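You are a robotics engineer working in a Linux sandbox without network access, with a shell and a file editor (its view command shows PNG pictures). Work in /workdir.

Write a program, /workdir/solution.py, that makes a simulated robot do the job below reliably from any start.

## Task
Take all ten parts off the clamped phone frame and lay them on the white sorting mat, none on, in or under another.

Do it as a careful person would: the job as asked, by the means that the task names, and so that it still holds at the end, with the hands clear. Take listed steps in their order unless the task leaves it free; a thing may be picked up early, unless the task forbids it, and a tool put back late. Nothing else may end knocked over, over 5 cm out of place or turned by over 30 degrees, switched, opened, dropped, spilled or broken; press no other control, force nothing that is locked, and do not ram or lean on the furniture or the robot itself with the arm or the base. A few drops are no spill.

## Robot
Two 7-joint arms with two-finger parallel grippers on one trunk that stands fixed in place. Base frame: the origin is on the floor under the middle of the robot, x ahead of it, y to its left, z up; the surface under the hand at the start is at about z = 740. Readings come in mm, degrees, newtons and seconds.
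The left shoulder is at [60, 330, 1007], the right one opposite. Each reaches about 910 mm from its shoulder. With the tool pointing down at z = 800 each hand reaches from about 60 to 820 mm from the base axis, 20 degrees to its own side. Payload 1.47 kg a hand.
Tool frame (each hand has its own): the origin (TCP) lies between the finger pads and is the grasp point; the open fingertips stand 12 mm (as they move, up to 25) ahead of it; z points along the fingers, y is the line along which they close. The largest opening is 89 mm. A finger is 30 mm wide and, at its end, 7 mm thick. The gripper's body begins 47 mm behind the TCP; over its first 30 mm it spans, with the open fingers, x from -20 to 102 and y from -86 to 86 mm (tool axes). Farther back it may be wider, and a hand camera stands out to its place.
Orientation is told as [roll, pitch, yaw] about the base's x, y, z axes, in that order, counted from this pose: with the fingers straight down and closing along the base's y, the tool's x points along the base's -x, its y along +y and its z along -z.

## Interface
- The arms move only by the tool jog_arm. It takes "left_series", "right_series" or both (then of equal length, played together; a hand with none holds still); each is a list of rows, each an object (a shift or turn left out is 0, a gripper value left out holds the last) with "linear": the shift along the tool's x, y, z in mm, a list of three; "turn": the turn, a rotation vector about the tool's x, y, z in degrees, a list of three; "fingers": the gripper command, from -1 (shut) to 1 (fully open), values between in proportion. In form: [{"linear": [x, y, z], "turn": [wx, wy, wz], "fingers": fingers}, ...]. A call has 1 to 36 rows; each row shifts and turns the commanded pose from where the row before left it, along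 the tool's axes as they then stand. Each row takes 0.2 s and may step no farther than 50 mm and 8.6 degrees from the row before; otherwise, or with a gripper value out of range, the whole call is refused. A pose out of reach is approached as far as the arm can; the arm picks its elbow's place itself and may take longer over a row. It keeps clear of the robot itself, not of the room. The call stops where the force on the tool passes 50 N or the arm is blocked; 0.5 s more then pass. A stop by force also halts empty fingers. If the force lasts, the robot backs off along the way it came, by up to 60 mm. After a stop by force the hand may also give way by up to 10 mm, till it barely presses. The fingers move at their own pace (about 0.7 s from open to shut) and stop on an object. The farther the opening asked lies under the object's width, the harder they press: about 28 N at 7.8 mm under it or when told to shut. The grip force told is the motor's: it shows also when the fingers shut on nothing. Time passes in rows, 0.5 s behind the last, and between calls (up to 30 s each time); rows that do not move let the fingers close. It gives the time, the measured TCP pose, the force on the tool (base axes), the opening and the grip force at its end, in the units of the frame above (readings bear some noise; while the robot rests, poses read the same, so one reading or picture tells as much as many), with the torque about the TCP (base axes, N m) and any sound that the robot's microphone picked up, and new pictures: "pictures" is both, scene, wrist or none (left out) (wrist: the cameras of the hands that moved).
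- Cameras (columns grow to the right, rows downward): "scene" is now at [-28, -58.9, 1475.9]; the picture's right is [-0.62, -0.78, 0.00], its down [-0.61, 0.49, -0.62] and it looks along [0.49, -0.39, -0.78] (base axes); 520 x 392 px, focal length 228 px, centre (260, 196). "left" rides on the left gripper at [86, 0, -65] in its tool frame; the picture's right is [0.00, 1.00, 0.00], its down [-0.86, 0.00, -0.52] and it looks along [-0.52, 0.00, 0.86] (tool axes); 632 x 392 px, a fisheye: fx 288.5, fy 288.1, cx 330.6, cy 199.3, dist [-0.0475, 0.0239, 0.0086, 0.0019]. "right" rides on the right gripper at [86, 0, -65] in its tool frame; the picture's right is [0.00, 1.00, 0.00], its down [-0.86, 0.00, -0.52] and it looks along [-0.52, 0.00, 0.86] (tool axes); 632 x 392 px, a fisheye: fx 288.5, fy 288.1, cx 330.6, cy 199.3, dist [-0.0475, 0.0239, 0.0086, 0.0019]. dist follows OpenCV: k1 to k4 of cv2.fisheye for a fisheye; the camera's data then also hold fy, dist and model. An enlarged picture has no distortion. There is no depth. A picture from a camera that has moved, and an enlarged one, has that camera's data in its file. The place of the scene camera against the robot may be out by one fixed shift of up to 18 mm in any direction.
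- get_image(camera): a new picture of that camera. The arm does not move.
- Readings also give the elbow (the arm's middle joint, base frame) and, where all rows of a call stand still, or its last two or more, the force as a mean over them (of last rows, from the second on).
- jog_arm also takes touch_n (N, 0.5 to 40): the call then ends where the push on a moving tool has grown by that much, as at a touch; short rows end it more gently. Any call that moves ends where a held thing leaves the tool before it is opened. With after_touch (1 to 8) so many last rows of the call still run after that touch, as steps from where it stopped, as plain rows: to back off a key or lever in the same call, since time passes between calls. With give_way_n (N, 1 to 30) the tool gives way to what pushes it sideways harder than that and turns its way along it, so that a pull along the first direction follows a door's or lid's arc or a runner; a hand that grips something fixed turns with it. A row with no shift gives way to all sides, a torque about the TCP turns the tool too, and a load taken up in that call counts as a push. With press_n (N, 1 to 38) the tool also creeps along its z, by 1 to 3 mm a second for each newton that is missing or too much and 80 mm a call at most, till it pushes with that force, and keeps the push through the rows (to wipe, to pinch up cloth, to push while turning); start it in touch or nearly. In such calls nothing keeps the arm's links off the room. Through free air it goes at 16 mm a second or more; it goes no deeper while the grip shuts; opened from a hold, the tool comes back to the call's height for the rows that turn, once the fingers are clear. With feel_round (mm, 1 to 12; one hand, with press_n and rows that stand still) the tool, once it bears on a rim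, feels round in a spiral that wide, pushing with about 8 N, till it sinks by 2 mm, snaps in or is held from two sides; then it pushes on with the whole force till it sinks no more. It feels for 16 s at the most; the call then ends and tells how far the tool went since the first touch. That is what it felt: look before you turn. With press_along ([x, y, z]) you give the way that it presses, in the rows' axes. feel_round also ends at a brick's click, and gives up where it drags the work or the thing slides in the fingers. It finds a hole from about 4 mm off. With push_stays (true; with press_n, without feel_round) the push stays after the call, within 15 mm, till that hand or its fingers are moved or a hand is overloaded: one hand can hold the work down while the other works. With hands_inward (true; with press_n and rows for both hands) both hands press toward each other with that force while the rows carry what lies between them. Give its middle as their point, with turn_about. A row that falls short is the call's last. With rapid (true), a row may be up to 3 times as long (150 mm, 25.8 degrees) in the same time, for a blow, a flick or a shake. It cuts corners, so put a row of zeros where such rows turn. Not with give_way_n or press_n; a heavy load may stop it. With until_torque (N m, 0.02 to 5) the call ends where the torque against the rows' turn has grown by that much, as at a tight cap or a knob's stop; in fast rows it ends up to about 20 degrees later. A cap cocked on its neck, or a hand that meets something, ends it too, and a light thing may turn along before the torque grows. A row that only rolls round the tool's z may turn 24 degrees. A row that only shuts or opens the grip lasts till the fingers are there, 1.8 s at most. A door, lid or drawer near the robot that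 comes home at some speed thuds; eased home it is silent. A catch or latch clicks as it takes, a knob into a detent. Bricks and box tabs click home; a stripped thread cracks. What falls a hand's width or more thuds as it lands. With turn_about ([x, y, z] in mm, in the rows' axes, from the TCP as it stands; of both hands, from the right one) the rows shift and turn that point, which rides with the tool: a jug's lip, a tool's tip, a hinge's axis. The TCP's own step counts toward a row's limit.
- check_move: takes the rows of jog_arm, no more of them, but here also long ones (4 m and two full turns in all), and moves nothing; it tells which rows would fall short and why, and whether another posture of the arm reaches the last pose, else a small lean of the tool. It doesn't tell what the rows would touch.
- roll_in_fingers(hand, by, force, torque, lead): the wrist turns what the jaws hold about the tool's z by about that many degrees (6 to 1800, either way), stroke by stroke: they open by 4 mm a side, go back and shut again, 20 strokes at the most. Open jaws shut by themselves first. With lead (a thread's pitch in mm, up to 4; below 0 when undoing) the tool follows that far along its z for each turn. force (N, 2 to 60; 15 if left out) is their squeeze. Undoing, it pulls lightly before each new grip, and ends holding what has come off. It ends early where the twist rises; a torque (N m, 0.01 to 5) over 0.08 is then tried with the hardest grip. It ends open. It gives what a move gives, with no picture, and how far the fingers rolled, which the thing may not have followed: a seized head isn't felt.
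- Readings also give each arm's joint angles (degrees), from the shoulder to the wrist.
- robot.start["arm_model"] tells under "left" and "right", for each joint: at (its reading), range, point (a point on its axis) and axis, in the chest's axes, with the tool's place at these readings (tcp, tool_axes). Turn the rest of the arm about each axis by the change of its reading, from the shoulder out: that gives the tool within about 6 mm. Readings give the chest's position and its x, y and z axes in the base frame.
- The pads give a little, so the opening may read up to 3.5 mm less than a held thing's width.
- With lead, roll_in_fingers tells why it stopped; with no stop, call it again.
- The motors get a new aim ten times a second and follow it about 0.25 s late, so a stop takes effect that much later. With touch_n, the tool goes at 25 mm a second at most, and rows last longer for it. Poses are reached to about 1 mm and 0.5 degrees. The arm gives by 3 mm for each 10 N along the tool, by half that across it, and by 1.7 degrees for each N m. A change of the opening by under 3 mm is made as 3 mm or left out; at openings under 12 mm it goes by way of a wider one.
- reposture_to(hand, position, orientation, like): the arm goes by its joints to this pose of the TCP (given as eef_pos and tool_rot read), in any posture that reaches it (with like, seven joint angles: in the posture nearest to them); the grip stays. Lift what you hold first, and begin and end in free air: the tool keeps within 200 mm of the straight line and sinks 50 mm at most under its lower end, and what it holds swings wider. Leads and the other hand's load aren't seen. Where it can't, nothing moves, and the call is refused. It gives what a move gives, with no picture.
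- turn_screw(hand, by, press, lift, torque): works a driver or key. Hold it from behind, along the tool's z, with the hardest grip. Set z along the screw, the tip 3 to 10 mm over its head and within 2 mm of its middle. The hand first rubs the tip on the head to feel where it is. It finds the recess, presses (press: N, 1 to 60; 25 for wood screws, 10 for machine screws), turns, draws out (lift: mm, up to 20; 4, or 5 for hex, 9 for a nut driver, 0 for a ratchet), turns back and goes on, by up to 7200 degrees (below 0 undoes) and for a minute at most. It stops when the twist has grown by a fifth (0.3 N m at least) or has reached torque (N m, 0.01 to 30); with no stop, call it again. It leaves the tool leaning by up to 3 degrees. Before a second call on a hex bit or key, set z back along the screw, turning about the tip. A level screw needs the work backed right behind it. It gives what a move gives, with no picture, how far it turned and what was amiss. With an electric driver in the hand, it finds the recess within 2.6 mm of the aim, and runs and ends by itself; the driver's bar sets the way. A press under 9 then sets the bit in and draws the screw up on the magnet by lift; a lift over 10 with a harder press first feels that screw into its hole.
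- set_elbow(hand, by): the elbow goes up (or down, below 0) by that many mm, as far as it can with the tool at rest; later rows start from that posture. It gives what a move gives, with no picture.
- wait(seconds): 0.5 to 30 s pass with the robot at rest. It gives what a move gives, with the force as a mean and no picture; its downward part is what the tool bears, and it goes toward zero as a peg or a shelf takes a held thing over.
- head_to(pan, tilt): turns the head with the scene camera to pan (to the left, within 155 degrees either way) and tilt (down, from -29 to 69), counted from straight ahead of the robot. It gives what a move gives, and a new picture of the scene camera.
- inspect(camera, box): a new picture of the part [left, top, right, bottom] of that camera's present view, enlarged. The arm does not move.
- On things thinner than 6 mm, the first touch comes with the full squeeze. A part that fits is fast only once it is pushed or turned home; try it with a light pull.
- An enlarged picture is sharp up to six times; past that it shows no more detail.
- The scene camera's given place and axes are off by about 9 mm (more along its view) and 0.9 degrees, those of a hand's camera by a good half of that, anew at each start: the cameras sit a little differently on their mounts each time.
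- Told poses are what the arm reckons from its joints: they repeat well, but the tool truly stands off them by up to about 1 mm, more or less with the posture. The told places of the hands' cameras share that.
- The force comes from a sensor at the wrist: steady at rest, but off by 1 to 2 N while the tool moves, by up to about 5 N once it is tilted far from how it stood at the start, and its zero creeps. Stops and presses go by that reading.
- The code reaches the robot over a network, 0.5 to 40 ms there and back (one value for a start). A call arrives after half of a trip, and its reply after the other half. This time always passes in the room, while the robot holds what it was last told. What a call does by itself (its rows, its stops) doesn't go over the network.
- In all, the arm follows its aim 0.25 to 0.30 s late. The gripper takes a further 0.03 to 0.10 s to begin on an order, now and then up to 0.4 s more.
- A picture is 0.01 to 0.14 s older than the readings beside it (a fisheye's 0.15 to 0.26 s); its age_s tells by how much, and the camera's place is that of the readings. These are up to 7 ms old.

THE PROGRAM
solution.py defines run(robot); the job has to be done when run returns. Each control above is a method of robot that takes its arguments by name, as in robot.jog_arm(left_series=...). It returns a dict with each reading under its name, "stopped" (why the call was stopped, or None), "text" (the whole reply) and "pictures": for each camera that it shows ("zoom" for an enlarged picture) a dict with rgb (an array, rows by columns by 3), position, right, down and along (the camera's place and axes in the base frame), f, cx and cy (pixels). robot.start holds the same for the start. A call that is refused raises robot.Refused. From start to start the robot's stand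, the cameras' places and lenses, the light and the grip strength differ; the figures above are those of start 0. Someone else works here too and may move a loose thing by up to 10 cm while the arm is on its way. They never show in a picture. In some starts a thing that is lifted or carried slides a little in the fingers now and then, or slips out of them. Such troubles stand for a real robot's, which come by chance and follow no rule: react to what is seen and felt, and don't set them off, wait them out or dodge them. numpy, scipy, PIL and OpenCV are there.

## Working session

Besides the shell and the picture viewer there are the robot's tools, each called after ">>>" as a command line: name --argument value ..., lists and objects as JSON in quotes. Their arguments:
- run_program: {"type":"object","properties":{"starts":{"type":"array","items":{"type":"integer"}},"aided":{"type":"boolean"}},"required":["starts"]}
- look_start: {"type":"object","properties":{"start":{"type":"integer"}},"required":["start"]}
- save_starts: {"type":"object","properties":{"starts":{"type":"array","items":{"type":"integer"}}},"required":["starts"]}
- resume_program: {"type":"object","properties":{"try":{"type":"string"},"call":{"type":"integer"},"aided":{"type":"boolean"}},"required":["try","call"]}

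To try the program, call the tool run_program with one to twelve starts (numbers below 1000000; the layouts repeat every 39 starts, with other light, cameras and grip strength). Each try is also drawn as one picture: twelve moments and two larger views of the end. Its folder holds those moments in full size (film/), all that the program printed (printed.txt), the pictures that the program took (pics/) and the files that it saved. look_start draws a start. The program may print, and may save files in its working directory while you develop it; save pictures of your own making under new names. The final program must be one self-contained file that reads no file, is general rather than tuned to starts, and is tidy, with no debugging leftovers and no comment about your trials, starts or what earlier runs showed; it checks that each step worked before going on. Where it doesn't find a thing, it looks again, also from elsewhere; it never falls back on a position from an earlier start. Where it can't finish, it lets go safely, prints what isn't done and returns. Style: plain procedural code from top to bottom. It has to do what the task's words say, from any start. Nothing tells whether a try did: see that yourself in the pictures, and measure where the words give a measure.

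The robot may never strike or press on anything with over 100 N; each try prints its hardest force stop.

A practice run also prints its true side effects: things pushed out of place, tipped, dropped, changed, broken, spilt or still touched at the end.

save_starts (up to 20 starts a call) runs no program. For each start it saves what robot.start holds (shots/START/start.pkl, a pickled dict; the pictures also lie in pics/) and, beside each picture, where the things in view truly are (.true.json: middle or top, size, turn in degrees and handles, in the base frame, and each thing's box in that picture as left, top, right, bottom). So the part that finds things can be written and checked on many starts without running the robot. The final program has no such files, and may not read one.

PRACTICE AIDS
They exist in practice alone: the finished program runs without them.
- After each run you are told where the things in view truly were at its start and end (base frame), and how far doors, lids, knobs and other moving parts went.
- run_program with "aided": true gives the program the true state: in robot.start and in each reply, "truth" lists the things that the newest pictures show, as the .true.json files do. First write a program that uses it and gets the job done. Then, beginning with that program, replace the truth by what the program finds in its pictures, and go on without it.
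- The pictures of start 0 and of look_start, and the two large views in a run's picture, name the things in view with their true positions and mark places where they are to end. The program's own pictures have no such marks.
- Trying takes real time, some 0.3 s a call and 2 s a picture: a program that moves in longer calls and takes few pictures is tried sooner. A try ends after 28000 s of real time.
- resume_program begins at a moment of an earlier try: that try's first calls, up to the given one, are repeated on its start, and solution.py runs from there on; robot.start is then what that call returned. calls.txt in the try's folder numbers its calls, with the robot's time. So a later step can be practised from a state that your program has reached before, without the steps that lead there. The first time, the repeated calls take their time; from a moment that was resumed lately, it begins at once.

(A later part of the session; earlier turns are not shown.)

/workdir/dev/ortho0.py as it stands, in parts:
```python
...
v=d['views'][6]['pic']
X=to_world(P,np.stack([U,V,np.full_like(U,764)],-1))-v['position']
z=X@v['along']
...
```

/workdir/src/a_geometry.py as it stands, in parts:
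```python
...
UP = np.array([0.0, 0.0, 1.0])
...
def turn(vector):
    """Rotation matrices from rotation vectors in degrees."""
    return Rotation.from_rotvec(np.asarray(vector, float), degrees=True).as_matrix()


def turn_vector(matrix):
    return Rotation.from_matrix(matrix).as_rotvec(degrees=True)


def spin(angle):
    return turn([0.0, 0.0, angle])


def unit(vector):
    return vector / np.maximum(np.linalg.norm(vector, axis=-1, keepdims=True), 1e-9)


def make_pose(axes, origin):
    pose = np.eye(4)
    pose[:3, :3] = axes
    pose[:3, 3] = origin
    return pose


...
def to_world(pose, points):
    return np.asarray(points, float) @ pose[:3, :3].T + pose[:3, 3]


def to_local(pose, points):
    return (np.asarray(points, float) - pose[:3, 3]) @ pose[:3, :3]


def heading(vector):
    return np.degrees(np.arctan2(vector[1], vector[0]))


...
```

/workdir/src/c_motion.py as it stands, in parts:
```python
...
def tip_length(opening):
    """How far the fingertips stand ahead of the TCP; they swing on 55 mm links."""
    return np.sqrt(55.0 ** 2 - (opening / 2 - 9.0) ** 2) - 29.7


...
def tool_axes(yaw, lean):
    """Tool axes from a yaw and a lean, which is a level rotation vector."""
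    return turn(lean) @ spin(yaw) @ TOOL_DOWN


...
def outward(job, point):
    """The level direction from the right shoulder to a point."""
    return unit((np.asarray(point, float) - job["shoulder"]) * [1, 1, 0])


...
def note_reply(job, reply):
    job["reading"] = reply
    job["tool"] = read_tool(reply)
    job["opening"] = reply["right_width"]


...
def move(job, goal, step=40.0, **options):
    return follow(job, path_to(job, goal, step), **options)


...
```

View /workdir/v/o.png

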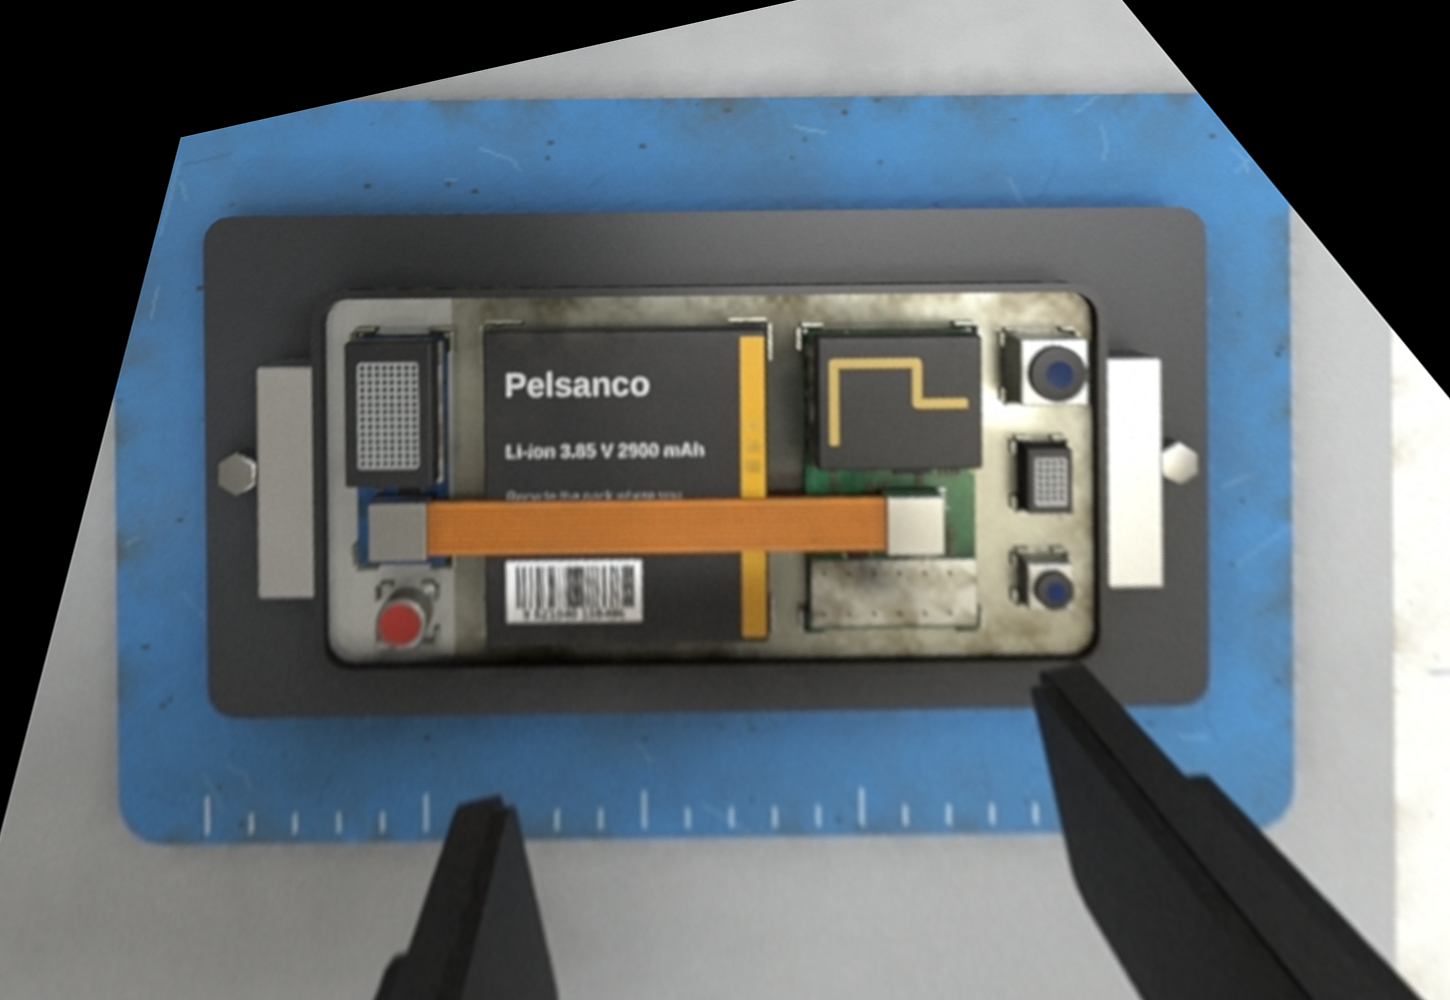

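```bash
cd /workdir && cat > src/b_shapes.py <<'E'


# ---------------------------------------------------------------- what the things look like

def block(x0, x1, y0, y1, z0, z1, colour, corner=0.0):
    """An upright prism with rounded corners; with no height it is a printed mark."""
    angles = np.radians(np.add.outer([0, 90, 180, 270], np.linspace(0, 90, 5)))
    hubs = np.array([[x1, y1], [x0, y1], [x0, y0], [x1, y0]]) - corner * np.array([[1, 1], [-1, 1], [-1, -1], [1, -1]])
    outline = (hubs[:, None] + corner * np.stack([np.cos(angles), np.sin(angles)], -1)).reshape(-1, 2)
    outline = outline[np.linalg.norm(outline - np.roll(outline, -1, 0), axis=1) > 1e-3]
    sides = unit(np.roll(outline, -1, 0) - outline) @ [[0, -1, 0], [1, 0, 0]]
    return {"outline": outline, "low": z0, "high": z1, "colour": colour,
            "box": np.array([[x0, y0, z0], [x1, y1, z1]], float),
            "normals": np.vstack([UP, -UP, sides]),
            "offsets": np.r_[z1, -z0, np.sum(sides[:, :2] * outline, axis=1)]}


def disc(x, y, radius, z0, z1, colour):
    return block(x - radius, x + radius, y - radius, y + radius, z0, z1, colour, radius)


def edge_samples(blocks, spacing):
    """Points on the edges of the blocks, and the edges' directions there."""
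    points, directions = [], []
    for piece in blocks:
        top, bottom = (np.c_[piece["outline"], np.full(len(piece["outline"]), piece[z])] for z in ("high", "low"))
        edges = list(zip(top, np.roll(top, -1, 0)))
        if piece["high"] - piece["low"] > 1.5:
            edges += zip(bottom, np.roll(bottom, -1, 0))
            edges += zip(bottom, top) if len(top) == 4 else []
        travelled = 0.0
        for a, b in edges:
            length = np.linalg.norm(b - a)
            count = int((travelled + length) / spacing + 0.5) - int(travelled / spacing + 0.5)
            travelled += length
            points += [a + (b - a) * (k + 0.5) / count for k in range(count)]
            directions += [(b - a) / length] * count
    return np.array(points), np.array(directions)


def make_thing(name, blocks, spacing, pose=None):
    points, directions = edge_samples(blocks, spacing)
    return {"name": name, "blocks": blocks, "points": points, "directions": directions,
            "pose": np.eye(4) if pose is None else pose}


# Each part: its seat in the frame (along, across, underside above the table) and its blocks.
PARTS = {
    "loudspeaker": ((-62, 16, 25.8), [
        block(-8.5, 8.5, -14, 14, 0, 4.6, "black"), block(-6, 6, -11, 11, 4.8, 4.8, "metal")]),
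    "ribbon connector": ((-11, -7, 25.8), [
        block(-55.5, -44.5, -5.5, 5.5, 0, 3, "metal"), block(44.5, 55.5, -5.5, 5.5, 0, 3, "metal"),
        block(-44.5, 44.5, -5, 5, 1.8, 2.6, "orange")]),
    "antenna cover": ((36, 17, 25.8), [
        block(-16, 16, -13, 13, 0, 4, "black"), block(-14, -12, -8.5, 9, 4, 4, "yellow"),
        block(-12, 2, 7, 9, 4, 4, "yellow"), block(2, 4, -1, 9, 4, 4, "yellow"), block(4, 13.5, -1, 1, 4, 4, "yellow")]),
    "battery": ((-17, 0, 21.6), [
        block(-28, 28, -31, 31, 0, 5, "black"), block(22.6, 27.7, -30, 30, 5, 5, "yellow"),
        block(-24, 3.4, -27, -14.6, 5, 5, "metal")]),
    "main board": ((36, 0, 22.8), [
        block(-17, 17, -30, 30, 0, 1.2, "green"), block(-16, 16, -28.5, -14, 1.2, 3, "metal"),
        block(-16, 16, 3, 29, 1.2, 3, "metal")]),
    "charging board": ((-62, 7, 22.8), [
        block(-9, 9, -23, 23, 0, 1.2, "blue")]),
    "vibration motor": ((-62, -27, 21.6), [
        disc(0, 0, 5, 0, 4.2, "metal"), disc(0, 0, 4, 4.2, 4.2, "red")]),
    "small camera": ((67, -21, 21.6), [
        block(-4.5, 4.5, -4.5, 4.5, 0, 4.5, "metal"), disc(0, 0, 3.5, 4.5, 6.1, "black")]),
    "earpiece": ((67, 0, 21.6), [
        block(-4.5, 4.5, -6.5, 6.5, 0, 4.5, "black"), block(-3, 3, -5, 5, 4.5, 4.5, "metal")]),
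    "large camera": ((67, 22, 21.6), [
        block(-6.5, 6.5, -6.5, 6.5, 0, 6, "metal"), disc(0, 0, 5.5, 6, 7.7, "black")]),
}
CLAMP = [block(-108, 108, -54, 54, 6, 16, "black", 6), block(-79, 79, -39, 39, 16, 21.6, "metal", 8),
         block(80, 91, -23, 23, 16, 23, "metal"), block(-91, -80, -23, 23, 16, 23, "metal")]
BOARD = [block(-135, 135, -85, 85, 0, 6, "blue", 10)]
E
cat > src/d_vision.py <<'E'


# ---------------------------------------------------------------- fitting shapes to pictures

def make_view(picture):
    axes = np.column_stack([picture["right"], picture["down"], picture["along"]])
    shades = cv2.GaussianBlur(np.log(picture["rgb"].astype(np.float32) + 30), (0, 0), 0.8)
    return {"camera": make_pose(axes, picture["position"]), "focal": picture["f"],
            "centre": np.array([picture["cx"], picture["cy"]]), "rgb": picture["rgb"], "shades": shades}


def project(view, mount, points):
    seen = to_local(view["camera"] @ mount, points)
    return view["centre"] + view["focal"] * seen[..., :2] / np.maximum(seen[..., 2:], 1.0)


def sample(image, pixels):
    flat = pixels.reshape(-1, 2).astype(np.float32)
    grid = np.resize(flat, (len(flat) // 1024 + 1, 1024, 2))
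    values = cv2.remap(image, grid, None, cv2.INTER_LINEAR, borderMode=cv2.BORDER_REPLICATE)
    return values.reshape(grid.shape[0] * 1024, -1)[:len(flat)].reshape(*pixels.shape[:-1], -1)


def in_picture(view, pixels, border=4):
    return np.all((pixels > border) & (pixels < np.array(view["rgb"].shape[1::-1]) - border), axis=-1)


def hidden(things, eye, points):
    """Which points have one of the things between them and the eye."""
    covered = np.zeros(len(points), bool)
    for thing in things:
        start = to_local(thing["pose"], points)
        ray = to_local(thing["pose"], eye) - start
        for piece in thing["blocks"]:
            if piece["high"] > piece["low"]:
                rate = ray @ piece["normals"].T + 1e-9
                share = (piece["offsets"] - 0.1 - start @ piece["normals"].T) / rate
                covered |= np.where(rate < 0, share, 0).max(1).clip(0) < np.where(rate > 0, share, 1).min(1)
    return covered


def find_edges(view, mount, points, directions, reach):
    """For each point, the way across its edge, the likeliest edge pixel that way, and its weight."""
    pixels = project(view, mount, points)
    along = unit(project(view, mount, points + directions) - pixels)
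    across = along[:, ::-1] * [1, -1]
    steps = np.arange(-reach - 2, reach + 2.5)
    line = pixels[:, None] + steps[:, None] * across[:, None]
    profile = sum(sample(view["shades"], line + side * along[:, None]) for side in (-1.5, 0, 1.5)) / 3
    slope = np.linalg.norm(profile[:, 2:] - profile[:, :-2], axis=2)
    before, middle, after = slope[:, :-2], slope[:, 1:-1], slope[:, 2:]
    offset = steps[2:-2] + np.clip(0.5 * (after - before) / np.maximum(2 * middle - before - after, 1e-6), -0.5, 0.5)
    merit = (middle >= before) * (middle > after) * middle ** 2 / (middle ** 2 + 0.2 ** 2) * np.exp(-(offset / reach) ** 2)
    best = np.arange(len(points)), merit.argmax(1)
    return across, pixels + offset[best][:, None] * across, merit[best] * in_picture(view, pixels)


def nudged(pose, change):
    return make_pose(turn(change[3:]) @ pose[:3, :3], pose[:3, 3] + change[:3])


def fit_edges(views, mount, thing, others, freedom, reaches, mount_freedom=(0, 0)):
    """Shift and turn a thing, and the camera on its mount, till the thing's edges lie on those in the views."""
    spread = np.r_[freedom, np.repeat(mount_freedom, 3)]
    free = np.flatnonzero(spread)
    change = np.zeros(12)
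    seen = [~hidden([thing, *others, *view.get("hand", [])], (view["camera"] @ mount)[:3, 3],
                    to_world(thing["pose"], thing["points"])) for view in views]

    def misses(change):
        pose, eye = nudged(thing["pose"], change[:6]), nudged(mount, change[6:])
        return np.concatenate([np.sum((project(view, eye, to_world(pose, thing["points"][keep])) - edge) * across, 1)
                               for view, keep, (across, edge, _) in zip(views, seen, found)])

    for reach in reaches:
        pose, eye = nudged(thing["pose"], change[:6]), nudged(mount, change[6:])
        found = [find_edges(view, eye, to_world(pose, thing["points"][keep]), thing["directions"][keep] @ pose[:3, :3].T, reach)
                 for view, keep in zip(views, seen)]
        merit = np.concatenate([weight for _, _, weight in found])
        miss = misses(change)
        slopes = np.column_stack([(misses(change + 0.1 * np.eye(12)[k]) - miss) / 0.1 for k in free])
        step = np.zeros(len(free))
        for width in (1.0, 0.5, 0.3, 0.3):
            weights = merit / (1 + ((miss + slopes @ step) / (width * reach)) ** 2) ** 2 / (0.3 * reach) ** 2
            step = -np.linalg.solve(slopes.T * weights @ slopes + np.diag(spread[free] ** -2.0),
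                                    slopes.T @ (weights * miss) + change[free] / spread[free] ** 2)
        change[free] += step
    support = np.sum(merit * np.exp(-(misses(change) / 1.5) ** 2)) / max(len(merit), 1)
    return nudged(thing["pose"], change[:6]), nudged(mount, change[6:]), support
E
cat > dev/env.py <<'E'
import glob,pickle,sys,time,cv2,numpy as np
np.set_printoptions(precision=2,suppress=True,linewidth=170)
for f in sorted(glob.glob('/workdir/src/*.py')): exec(compile(open(f).read(),f,'exec'))
def overlay(view,mount,things,scale=2,others=()):
    im=cv2.resize(view['rgb'][...,::-1].copy(),None,fx=scale,fy=scale,interpolation=cv2.INTER_CUBIC)
    for t in things:
        p,_=edge_samples(t['blocks'],0.7)
        p=to_world(t['pose'],p); k=~hidden(list(things)+list(others),(view['camera']@mount)[:3,3],p)
        for q in (project(view,mount,p[k])+0.5)*scale-0.5:
            x,y=int(round(q[0])),int(round(q[1]))
            if 0<=x<im.shape[1] and 0<=y<im.shape[0]: im[y,x]=(255,0,255)
    return im
def mv(b,s):
    o=dict(b); o['outline']=b['outline']+s[:2]; o['low']+=s[2]; o['high']+=s[2]; o['box']=b['box']+s; o['offsets']=b['offsets']+b['normals']@s; return o
E
cat > dev/cal0.py <<'E'
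exec(open('dev/env.py').read())
for run in ('runs/016_start0','runs/016_start4'):
    d=pickle.load(open(run+'/out.pkl','rb'))
    f=d['truth']['clamped phone frame']; P=make_pose(spin(f['yaw']),[*f['centre'][:2],740])
    blocks=CLAMP+[mv(b,np.array([0,-5,0.])) for b in BOARD]+[mv(b,np.array(s,float)) for s,bs in PARTS.values() for b in bs]
    st=make_thing('station',blocks,3.0,P)
    views=[make_view(v['pic']) for v in d['views'][:9]]
    for sel in ([0,1,2,3,4,5,6,7,8],[0,2,4],[0,1,2,3,4],[5,6,7],[5,6,7,8]):
        t=time.time(); st['pose']=P; M=np.eye(4)
        for reaches in ((20,16,12,8),(6,4,3,2,2,2)):
            st['pose'],M,s=fit_edges([views[i] for i in sel],M,st,[],(10,10,10,0,0,5),reaches,(8,1))
        print(sel,st['pose'][:3,3],round(heading(st['pose'][:,0]),2),M[:3,3],turn_vector(M[:3,:3]),round(s,2),round(time.time()-t,1))
        if len(sel)==9: cv2.imwrite('v/f%s.png'%run[-1],overlay(views[6],M,[st],3)[200:1200])
E
python dev/cal0.py
```

```text
[0, 1, 2, 3, 4, 5, 6, 7, 8] [ 429.11 -249.    749.33] -89.72 [ 1.43  4.06 -9.25] [-0.23  0.09  0.23] 0.47 0.6
[0, 2, 4] [ 429.06 -249.18  763.2 ] -88.98 [ -0.02  11.69 -20.88] [-0.14  0.54 -0.35] 0.5 0.2
[0, 1, 2, 3, 4] [ 429.09 -249.17  784.72] -89.18 [  0.47  22.72 -39.37] [-0.15  0.4  -0.2 ] 0.5 0.3
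[5, 6, 7] [ 429.11 -248.78  729.73] -90.41 [ 2.21 -5.6   7.44] [-0.01 -0.3   0.93] 0.44 0.2
[5, 6, 7, 8] [ 429.15 -248.85  707.72] -88.69 [  0.53 -17.26  26.38] [-0.13  0.6  -0.61] 0.46 0.3
[0, 1, 2, 3, 4, 5, 6, 7, 8] [658.48  92.31 725.43] -44.86 [ 0.5  -6.9  12.67] [-0.48  0.16 -0.53] 0.51 0.6
[0, 2, 4] [659.78  93.13 714.98] -45.76 [  2.4  -12.99  21.46] [-0.62 -0.39  0.14] 0.53 0.2
[0, 1, 2, 3, 4] [660.33  93.53 709.84] -45.86 [  2.01 -15.6   26.15] [-0.6  -0.34  0.26] 0.54 0.3
[5, 6, 7] [657.33  91.78 734.  ] -45.51 [ 1.12 -2.11  5.25] [-0.43 -0.23  0.1 ] 0.5 0.2
[5, 6, 7, 8] [657.28  91.75 734.44] -45.09 [ 0.77 -2.07  4.88] [-0.49 -0.03 -0.32] 0.51 0.3
```

```bash
cd /workdir && sed -i 's/(10,10,10,0,0,5)/(10,10,0,0,0,5)/' dev/cal0.py && python dev/cal0.py
```

```text
[0, 1, 2, 3, 4, 5, 6, 7, 8] [ 429.12 -249.    740.  ] -89.69 [ 1.43 -0.74 -1.27] [-0.22  0.1   0.21] 0.47 0.6
[0, 2, 4] [ 429.04 -249.19  740.  ] -89.01 [-0.06 -0.29 -1.05] [-0.13  0.54 -0.33] 0.5 0.2
[0, 1, 2, 3, 4] [ 429.07 -249.15  740.  ] -89.41 [ 0.8  -0.34 -1.12] [-0.14  0.3  -0.  ] 0.49 0.3
[5, 6, 7] [ 429.09 -248.74  740.  ] -90.12 [ 1.9  -0.31 -1.4 ] [-0.   -0.14  0.69] 0.44 0.2
[5, 6, 7, 8] [ 429.13 -248.81  740.  ] -88.91 [ 0.63 -0.74 -1.22] [-0.18  0.51 -0.44] 0.45 0.3
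[0, 1, 2, 3, 4, 5, 6, 7, 8] [656.81  91.16 740.  ] -44.8 [0.46 0.63 0.07] [-0.51  0.18 -0.58] 0.51 0.6
[0, 2, 4] [656.86  91.19 740.  ] -45.75 [ 2.4   0.15 -0.15] [-0.6  -0.38  0.13] 0.53 0.2
[0, 1, 2, 3, 4] [656.83  91.12 740.  ] -45.86 [2.   0.18 0.12] [-0.61 -0.33  0.27] 0.54 0.3
[5, 6, 7] [656.66  91.3  740.  ] -45.54 [1.13 1.01 0.05] [-0.42 -0.24  0.12] 0.5 0.2
[5, 6, 7, 8] [656.65  91.3  740.  ] -45.07 [0.75 0.79 0.07] [-0.5  -0.02 -0.34] 0.51 0.3
```

View /workdir/v/f0.png

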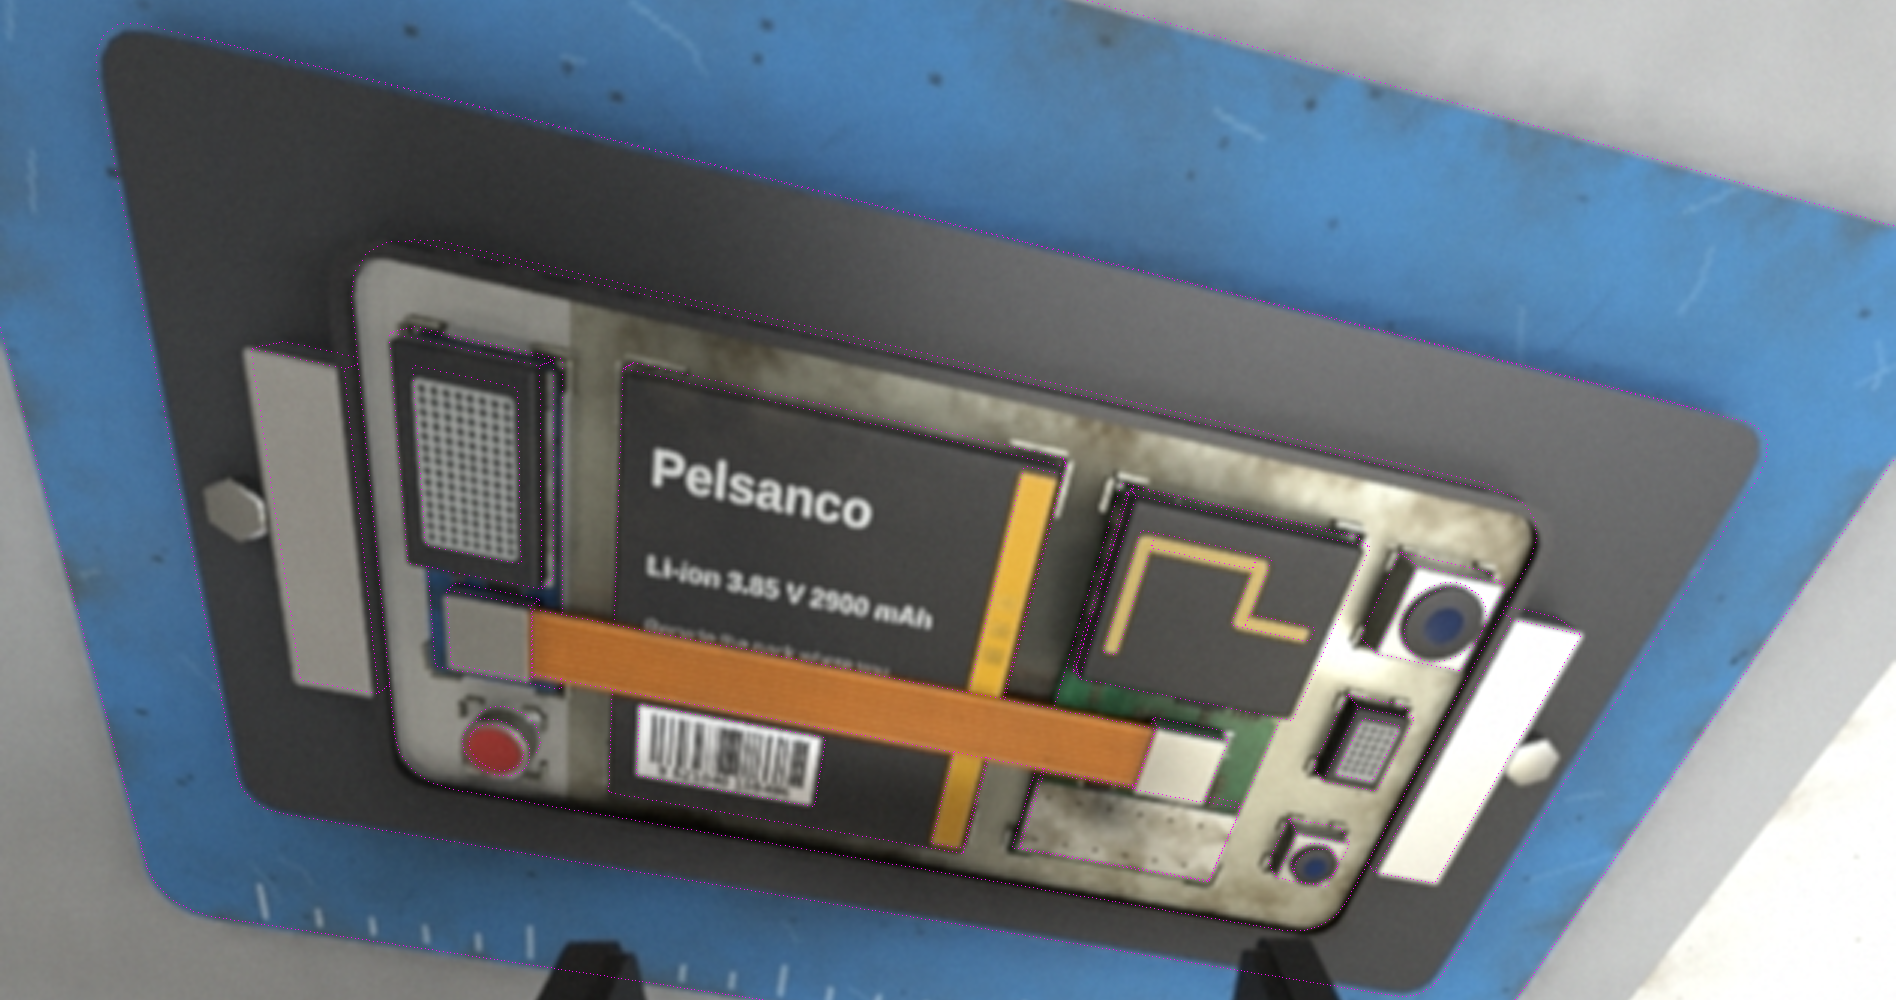

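```bash
cd /workdir && cat > dev/collect2.py <<'E'


import pickle
def fish(p,X):
    d=X-p['position']; c=np.array([d@p['right'],d@p['down'],d@p['along']])
    r=np.hypot(c[0],c[1]); th=np.arctan2(r,c[2]); k=p['dist']
    td=th*(1+k[0]*th**2+k[1]*th**4+k[2]*th**6+k[3]*th**8)
    return np.array([p['cx']+p['f']*td*c[0]/r,p['cy']+p['fy']*td*c[1]/r])
def run(robot):
    job={'robot':robot,'shoulder':np.array([60,-330,1007.])}
    note_reply(job,robot.start); job['command']=job['tool']
    P=make_pose(spin(-90),[429,-250,740]); c=to_world(P,[0,0,25])
    out=[]
    def snap(box):
        r=robot.inspect(camera='right',box=box)
        out.append({'pic':r['pictures']['zoom'],'tool':job['tool'],'w':job['opening'],'q':job['reading']['right_joint angles']})
    rad=heading(outward(job,c))
    move(job,make_pose(job['command'][:3,:3],[*job['command'][:2,3],880]),opening=88)
    for yaw,u in [(90,-60),(90,60),(180,60),(180,-60),(270,-60),(270,60)]:
        A=tool_axes(rad+yaw,np.zeros(3))
        move(job,make_pose(A,to_world(P,[u,0,125])),rest=2)
        snap([140,5,520,385])
    for u in (-55,10,55):
      for yaw in (270,180,90):
        A=tool_axes(rad+yaw,np.zeros(3))
        X=to_world(P,[u,0,25])
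        move(job,make_pose(A,X+UP*60-A[:,0]*30),rest=2)
        p=robot.get_image(camera='right')['pictures']['right']
        q=fish(p,X)
        snap([int(q[0]-90),int(q[1]-90),int(q[0]+90),int(q[1]+90)])
    pickle.dump({'views':out},open('out.pkl','wb'))
E
cat src/a_geometry.py src/c_motion.py dev/collect2.py > solution.py; tail -30 runs/008_start0/calls.txt | cut -c1-150
```

```text
96 142.4 s jog_arm
97 143.5 s jog_arm
98 146.5 s jog_arm
99 148.5 s jog_arm
100 150.5 s jog_arm
101 151.7 s jog_arm
102 152.8 s jog_arm
103 153.9 s jog_arm
104 154.0 s inspect
105 157.0 s jog_arm
106 157.9 s jog_arm
107 160.7 s jog_arm
108 161.6 s jog_arm
109 162.8 s jog_arm
110 165.8 s jog_arm
111 167.8 s jog_arm
112 169.2 s jog_arm
113 170.2 s jog_arm
114 171.4 s jog_arm
115 172.1 s jog_arm
116 172.2 s inspect
117 175.2 s jog_arm
118 175.9 s jog_arm
119 178.7 s jog_arm
120 179.7 s jog_arm
121 180.9 s jog_arm
122 184.0 s jog_arm
123 184.1 s inspect
124 186.7 s jog_arm
125 186.7 s inspect
```

>>> run_program --starts '[0]'

```text
start 0: the program ran to its end; ended at 54 s after 40 calls; force stops 0; side effects: none; picture: runs/017_start0/film.png
truly, at the start (base frame, mm): white sorting mat top [414.0, -550.0, 740.0], turned 90.0 degrees; blue charging board middle [436.0, -188.0, 764.0], turned -90.0 degrees; vibration motor middle [402.0, -188.0, 764.0], turned -90.0 degrees; green main board middle [429.0, -286.0, 764.0], turned -90.0 degrees; earpiece middle [429.0, -317.0, 764.0], turned -90.0 degrees; small camera module middle [408.0, -317.0, 765.0], turned -90.0 degrees; large camera module middle [451.0, -317.0, 765.0], turned -90.0 degrees; black pouch battery middle [429.0, -233.0, 764.0], turned -90.0 degrees; orange ribbon connector middle [422.0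, -239.0, 768.0], turned -90.0 degrees; loudspeaker module middle [445.0, -188.0, 768.0], turned -90.0 degrees; antenna cover middle [446.0, -286.0, 768.0], turned -90.0 degrees; clamped phone frame middle [429.0, -250.0, 755.0], turned -90.0 degrees; blue work board middle [424.0, -250.0, 743.0], turned -90.0 degrees
truly, at the end (base frame, mm): white sorting mat top [414.0, -550.0, 740.0], turned 90.0 degrees; blue charging board middle [436.0, -188.0, 764.0], turned -90.0 degrees; vibration motor middle [402.0, -188.0, 764.0], turned -90.0 degrees; green main board middle [429.0, -286.0, 764.0], turned -90.0 degrees; earpiece middle [429.0, -317.0, 764.0], turned -90.0 degrees; small camera module middle [408.0, -317.0, 765.0], turned -90.0 degrees; large camera module middle [451.0, -317.0, 765.0], turned -90.0 degrees; black pouch battery middle [429.0, -233.0, 764.0], turned -90.0 degrees; orange ribbon connector middle [422.0, -239.0, 768.0], turned -90.0 degrees; loudspeaker module middle [445.0, -188.0, 768.0], turned -90.0 degrees; antenna cover middle [446.0, -286.0, 768.0], turned -90.0 degrees; clamped phone frame middle [429.0, -250.0, 755.0], turned -90.0 degrees; blue work board middle [424.0, -250.0, 743.0], turned -90.0 degrees
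```

>>> resume_program --try "008_start0" --call 49

```text
start 0: the program ran to its end; ended at 122 s after 40 calls; force stops 0; side effects: none; picture: runs/018_start0/film.png
truly, at the start (base frame, mm): white sorting mat top [414.0, -550.0, 740.0], turned 90.0 degrees; blue charging board middle [436.0, -188.0, 764.0], turned -90.0 degrees; vibration motor middle [402.0, -188.0, 764.0], turned -90.0 degrees; green main board middle [429.0, -286.0, 764.0], turned -90.0 degrees; earpiece middle [429.0, -317.0, 764.0], turned -90.0 degrees; small camera module middle [408.0, -317.0, 765.0], turned -90.0 degrees; large camera module middle [451.0, -317.0, 765.0], turned -90.0 degrees; black pouch battery middle [429.0, -233.0, 764.0], turned -90.0 degrees; orange ribbon connector middle [422.0, -239.0, 768.0], turned -90.0 degrees; loudspeaker module middle [445.0, -188.0, 768.0], turned -90.0 degrees; antenna cover middle [446.0, -286.0, 768.0], turned -90.0 degrees; clamped phone frame middle [429.0, -250.0, 755.0], turned -90.0 degrees; blue work board middle [424.0, -250.0, 743.0], turned -90.0 degrees
truly, at the end (base frame, mm): blue charging board middle [435.0, -188.0, 764.0], turned -90.0 degrees; vibration motor middle [401.0, -188.0, 764.0], turned -90.0 degrees; green main board middle [428.0, -286.0, 764.0], turned -90.0 degrees; earpiece middle [428.0, -317.0, 764.0], turned -90.0 degrees; small camera module middle [407.0, -317.0, 765.0], turned -90.0 degrees; large camera module middle [450.0, -317.0, 765.0], turned -90.0 degrees; black pouch battery middle [464.0, -480.0, 743.0], turned -90.0 degrees; orange ribbon connector middle [313.0, -504.0, 742.0], turned -90.0 degrees; antenna cover middle [374.0, -470.0, 742.0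], turned -90.0 degrees; clamped phone frame middle [428.0, -250.0, 755.0], turned -90.0 degrees; blue work board middle [424.0, -250.0, 743.0], turned -90.0 degrees
```

```bash
cd /workdir && cat > dev/cal1.py <<'E'
exec(open('dev/env.py').read())
P=make_pose(spin(-90),[429,-250,740])
res={}
for run,gone in (('runs/017_start0',[]),('runs/018_start0',['loudspeaker','ribbon connector','antenna cover','battery'])):
    d=pickle.load(open(run+'/out.pkl','rb'))
    blocks=CLAMP+[mv(b,np.array(s,float)) for n,(s,bs) in PARTS.items() if n not in gone for b in bs]
    st=make_thing('station',blocks,2.0,P)
    views=[make_view(v['pic']) for v in d['views']]
    for sel in ([0,1,2,3,4,5],[0,2,4],[1,3,5],list(range(6,15)),list(range(15))):
        t=time.time(); st['pose']=P; M=np.eye(4)
        for reaches in ((20,16,12,8),(6,4,3,2,2,2)):
            st['pose'],M,s=fit_edges([views[i] for i in sel],M,st,[],(10,10,0,0,0,5),reaches,(8,1))
        print(sel,st['pose'][:3,3],round(heading(st['pose'][:,0]),2),M[:3,3],turn_vector(M[:3,:3]),round(s,2),round(time.time()-t,1))
    for v in views:
        p,_,s=fit_edges([v],M,st,[],(3,3,0,0,0,2),(4,3,2,2)); print(p[:2,3]-st['pose'][:2,3],round(heading(p[:,0])-heading(st['pose'][:,0]),2),round(s,2),end='; ')
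    print()
    res[run]=(st['pose'],M)
pickle.dump(res,open('dev/cal1.pkl','wb'))
d=pickle.load(open('runs/018_start0/out.pkl','rb'))
ims=[d['views'][i]['pic']['rgb'][...,::-1] for i in (6,7,8,12,13,14)]
cv2.imwrite('v/a.png',np.vstack([np.hstack(ims[:3]),np.hstack(ims[3:])]))
E
python dev/cal1.py
```

```text
[0, 1, 2, 3, 4, 5] [ 428.84 -249.24  740.  ] -89.96 [ 1.47 -0.13 -1.33] [-0.14  0.04  0.56] 0.46 0.4
[0, 2, 4] [ 428.87 -249.17  740.  ] -90.13 [ 1.41 -0.02 -1.4 ] [-0.15  0.06  0.65] 0.46 0.2
[1, 3, 5] [ 428.78 -249.27  740.  ] -89.9 [ 1.42 -0.18 -1.38] [-0.15  0.04  0.57] 0.47 0.2
[6, 7, 8, 9, 10, 11, 12, 13, 14] [ 429.05 -249.21  740.  ] -89.95 [ 1.17 -0.3  -1.61] [0.01 0.22 0.56] 0.14 0.7
[0, 1, 2, 3, 4, 5, 6, 7, 8, 9, 10, 11, 12, 13, 14] [ 429.03 -249.21  740.  ] -89.96 [ 1.56 -1.06 -1.51] [-0.38  0.04  0.56] 0.26 1.1
[-0.15 -0.26] -0.16 0.45; [-0.47 -0.06] 0.49 0.5; [0.04 0.4 ] -0.07 0.48; [-0.08 -0.33] -0.06 0.5; [-0.   -0.82] -0.08 0.47; [-0.17  0.08] 0.05 0.44; [0.09 0.01] 0.06 0.12; [-0.4   0.01] -0.38 0.12; [-0.05 -0.05] -0.04 0.13; [-0.05  0.07] 0.02 0.18; [-0.18 -0.11] -0.14 0.14; [0.24 0.11] -0.03 0.15; [-0.02  0.17] 0.07 0.17; [ 0.03 -0.04] -0.02 0.15; [0.01 0.26] 0.04 0.17; 
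[0, 1, 2, 3, 4, 5] [ 427.85 -249.67  740.  ] -90.02 [ 2.37  0.47 -2.21] [-0.1  -0.15  0.45] 0.42 0.3
[0, 2, 4] [ 427.87 -249.67  740.  ] -90.02 [ 2.42  0.69 -2.02] [-0.03 -0.17  0.42] 0.42 0.1
[1, 3, 5] [ 427.91 -249.71  740.  ] -90.14 [ 2.91  0.38 -2.46] [-0.11 -0.28  0.54] 0.44 0.1
[6, 7, 8, 9, 10, 11, 12, 13, 14] [ 427.87 -249.83  740.  ] -89.88 [ 1.22 -2.27 -1.72] [-0.88  0.09  0.55] 0.11 0.4
[0, 1, 2, 3, 4, 5, 6, 7, 8, 9, 10, 11, 12, 13, 14] [ 427.84 -249.8   740.  ] -89.95 [ 0.97 -1.3  -1.77] [-0.52  0.22  0.62] 0.22 0.8
[0.22 0.02] 0.03 0.38; [0.   0.13] -0.02 0.45; [0.17 0.16] -0.03 0.41; [ 0.08 -0.58] -0.11 0.47; [0.09 0.41] -0.08 0.42; [-0.24 -0.14] -0.06 0.34; [ 0.23 -0.02] 0.39 0.07; [ 0.12 -0.05] 0.18 0.08; [-0.25 -0.38] -0.25 0.1; [0.1  0.17] 0.12 0.12; [-0.05  0.04] 0.02 0.12; [-0.06 -0.01] 0.02 0.1; [ 0.37 -0.03] -0.1 0.17; [-0.06  0.18] 0.12 0.18; [ 0.02 -0.15] -0.07 0.16; 
```

View /workdir/v/a.png

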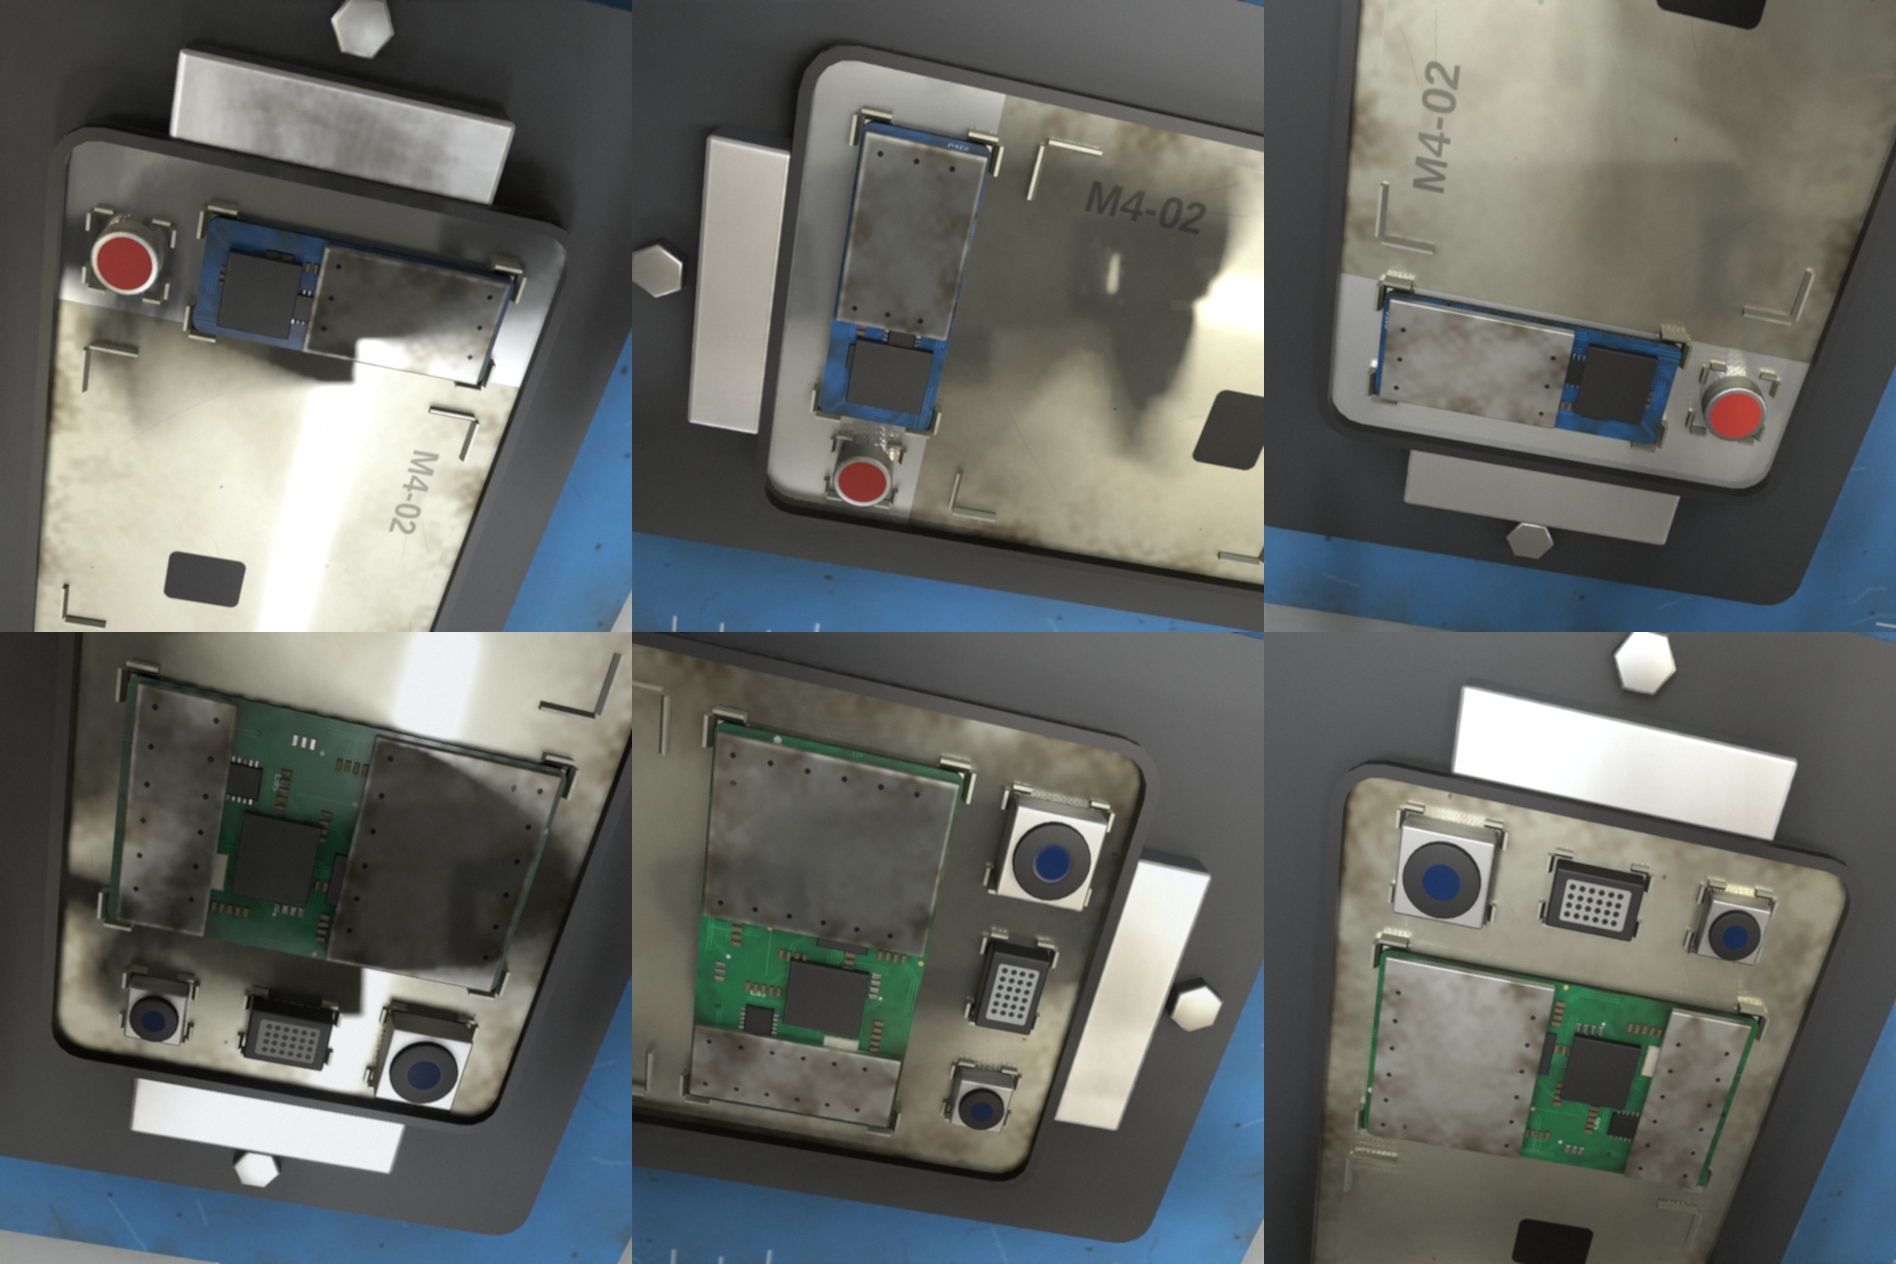

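```bash
cd /workdir && cat > dev/fing.py <<'E'
exec(open('dev/env.py').read())
res=pickle.load(open('dev/cal1.pkl','rb')); M=res['runs/017_start0'][1]
d=pickle.load(open('runs/016_start0/out.pkl','rb'))
def fingers(w,tool):
    tip=tip_length(w); bl=[]
    for s in (-1,1):
        a,b=sorted((s*w/2,s*(w/2+2))); bl.append(block(-15,15,a,b,tip-35,tip-1.5,'black'))
        a,b=sorted((s*(w/2+2),s*(w/2+7.2))); bl.append(block(-16,16,a,b,tip-35,tip,'black'))
    return make_thing('f',bl,1.0,tool)
ims=[]
for v in d['views'][9:]:
    vw=make_view(v['pic']); vw['rgb']=(255*(vw['rgb']/255.)**0.55).astype('u1')
    im=overlay(vw,M,[fingers(v['w'],v['tool'])],4)
    c=project(vw,M,to_world(v['tool'],[16,0,tip_length(v['w'])]))*4
    print(v['w'],c/4)
    ims.append(im[int(c[1])-60:int(c[1])+440,int(c[0])-950:int(c[0])+950])
cv2.imwrite('v/a.png',np.vstack(ims))
E
python dev/fing.py
```

```text
70.0 [312.21 281.15]
40.0 [312.31 267.36]
14.7 [311.89 266.29]
```

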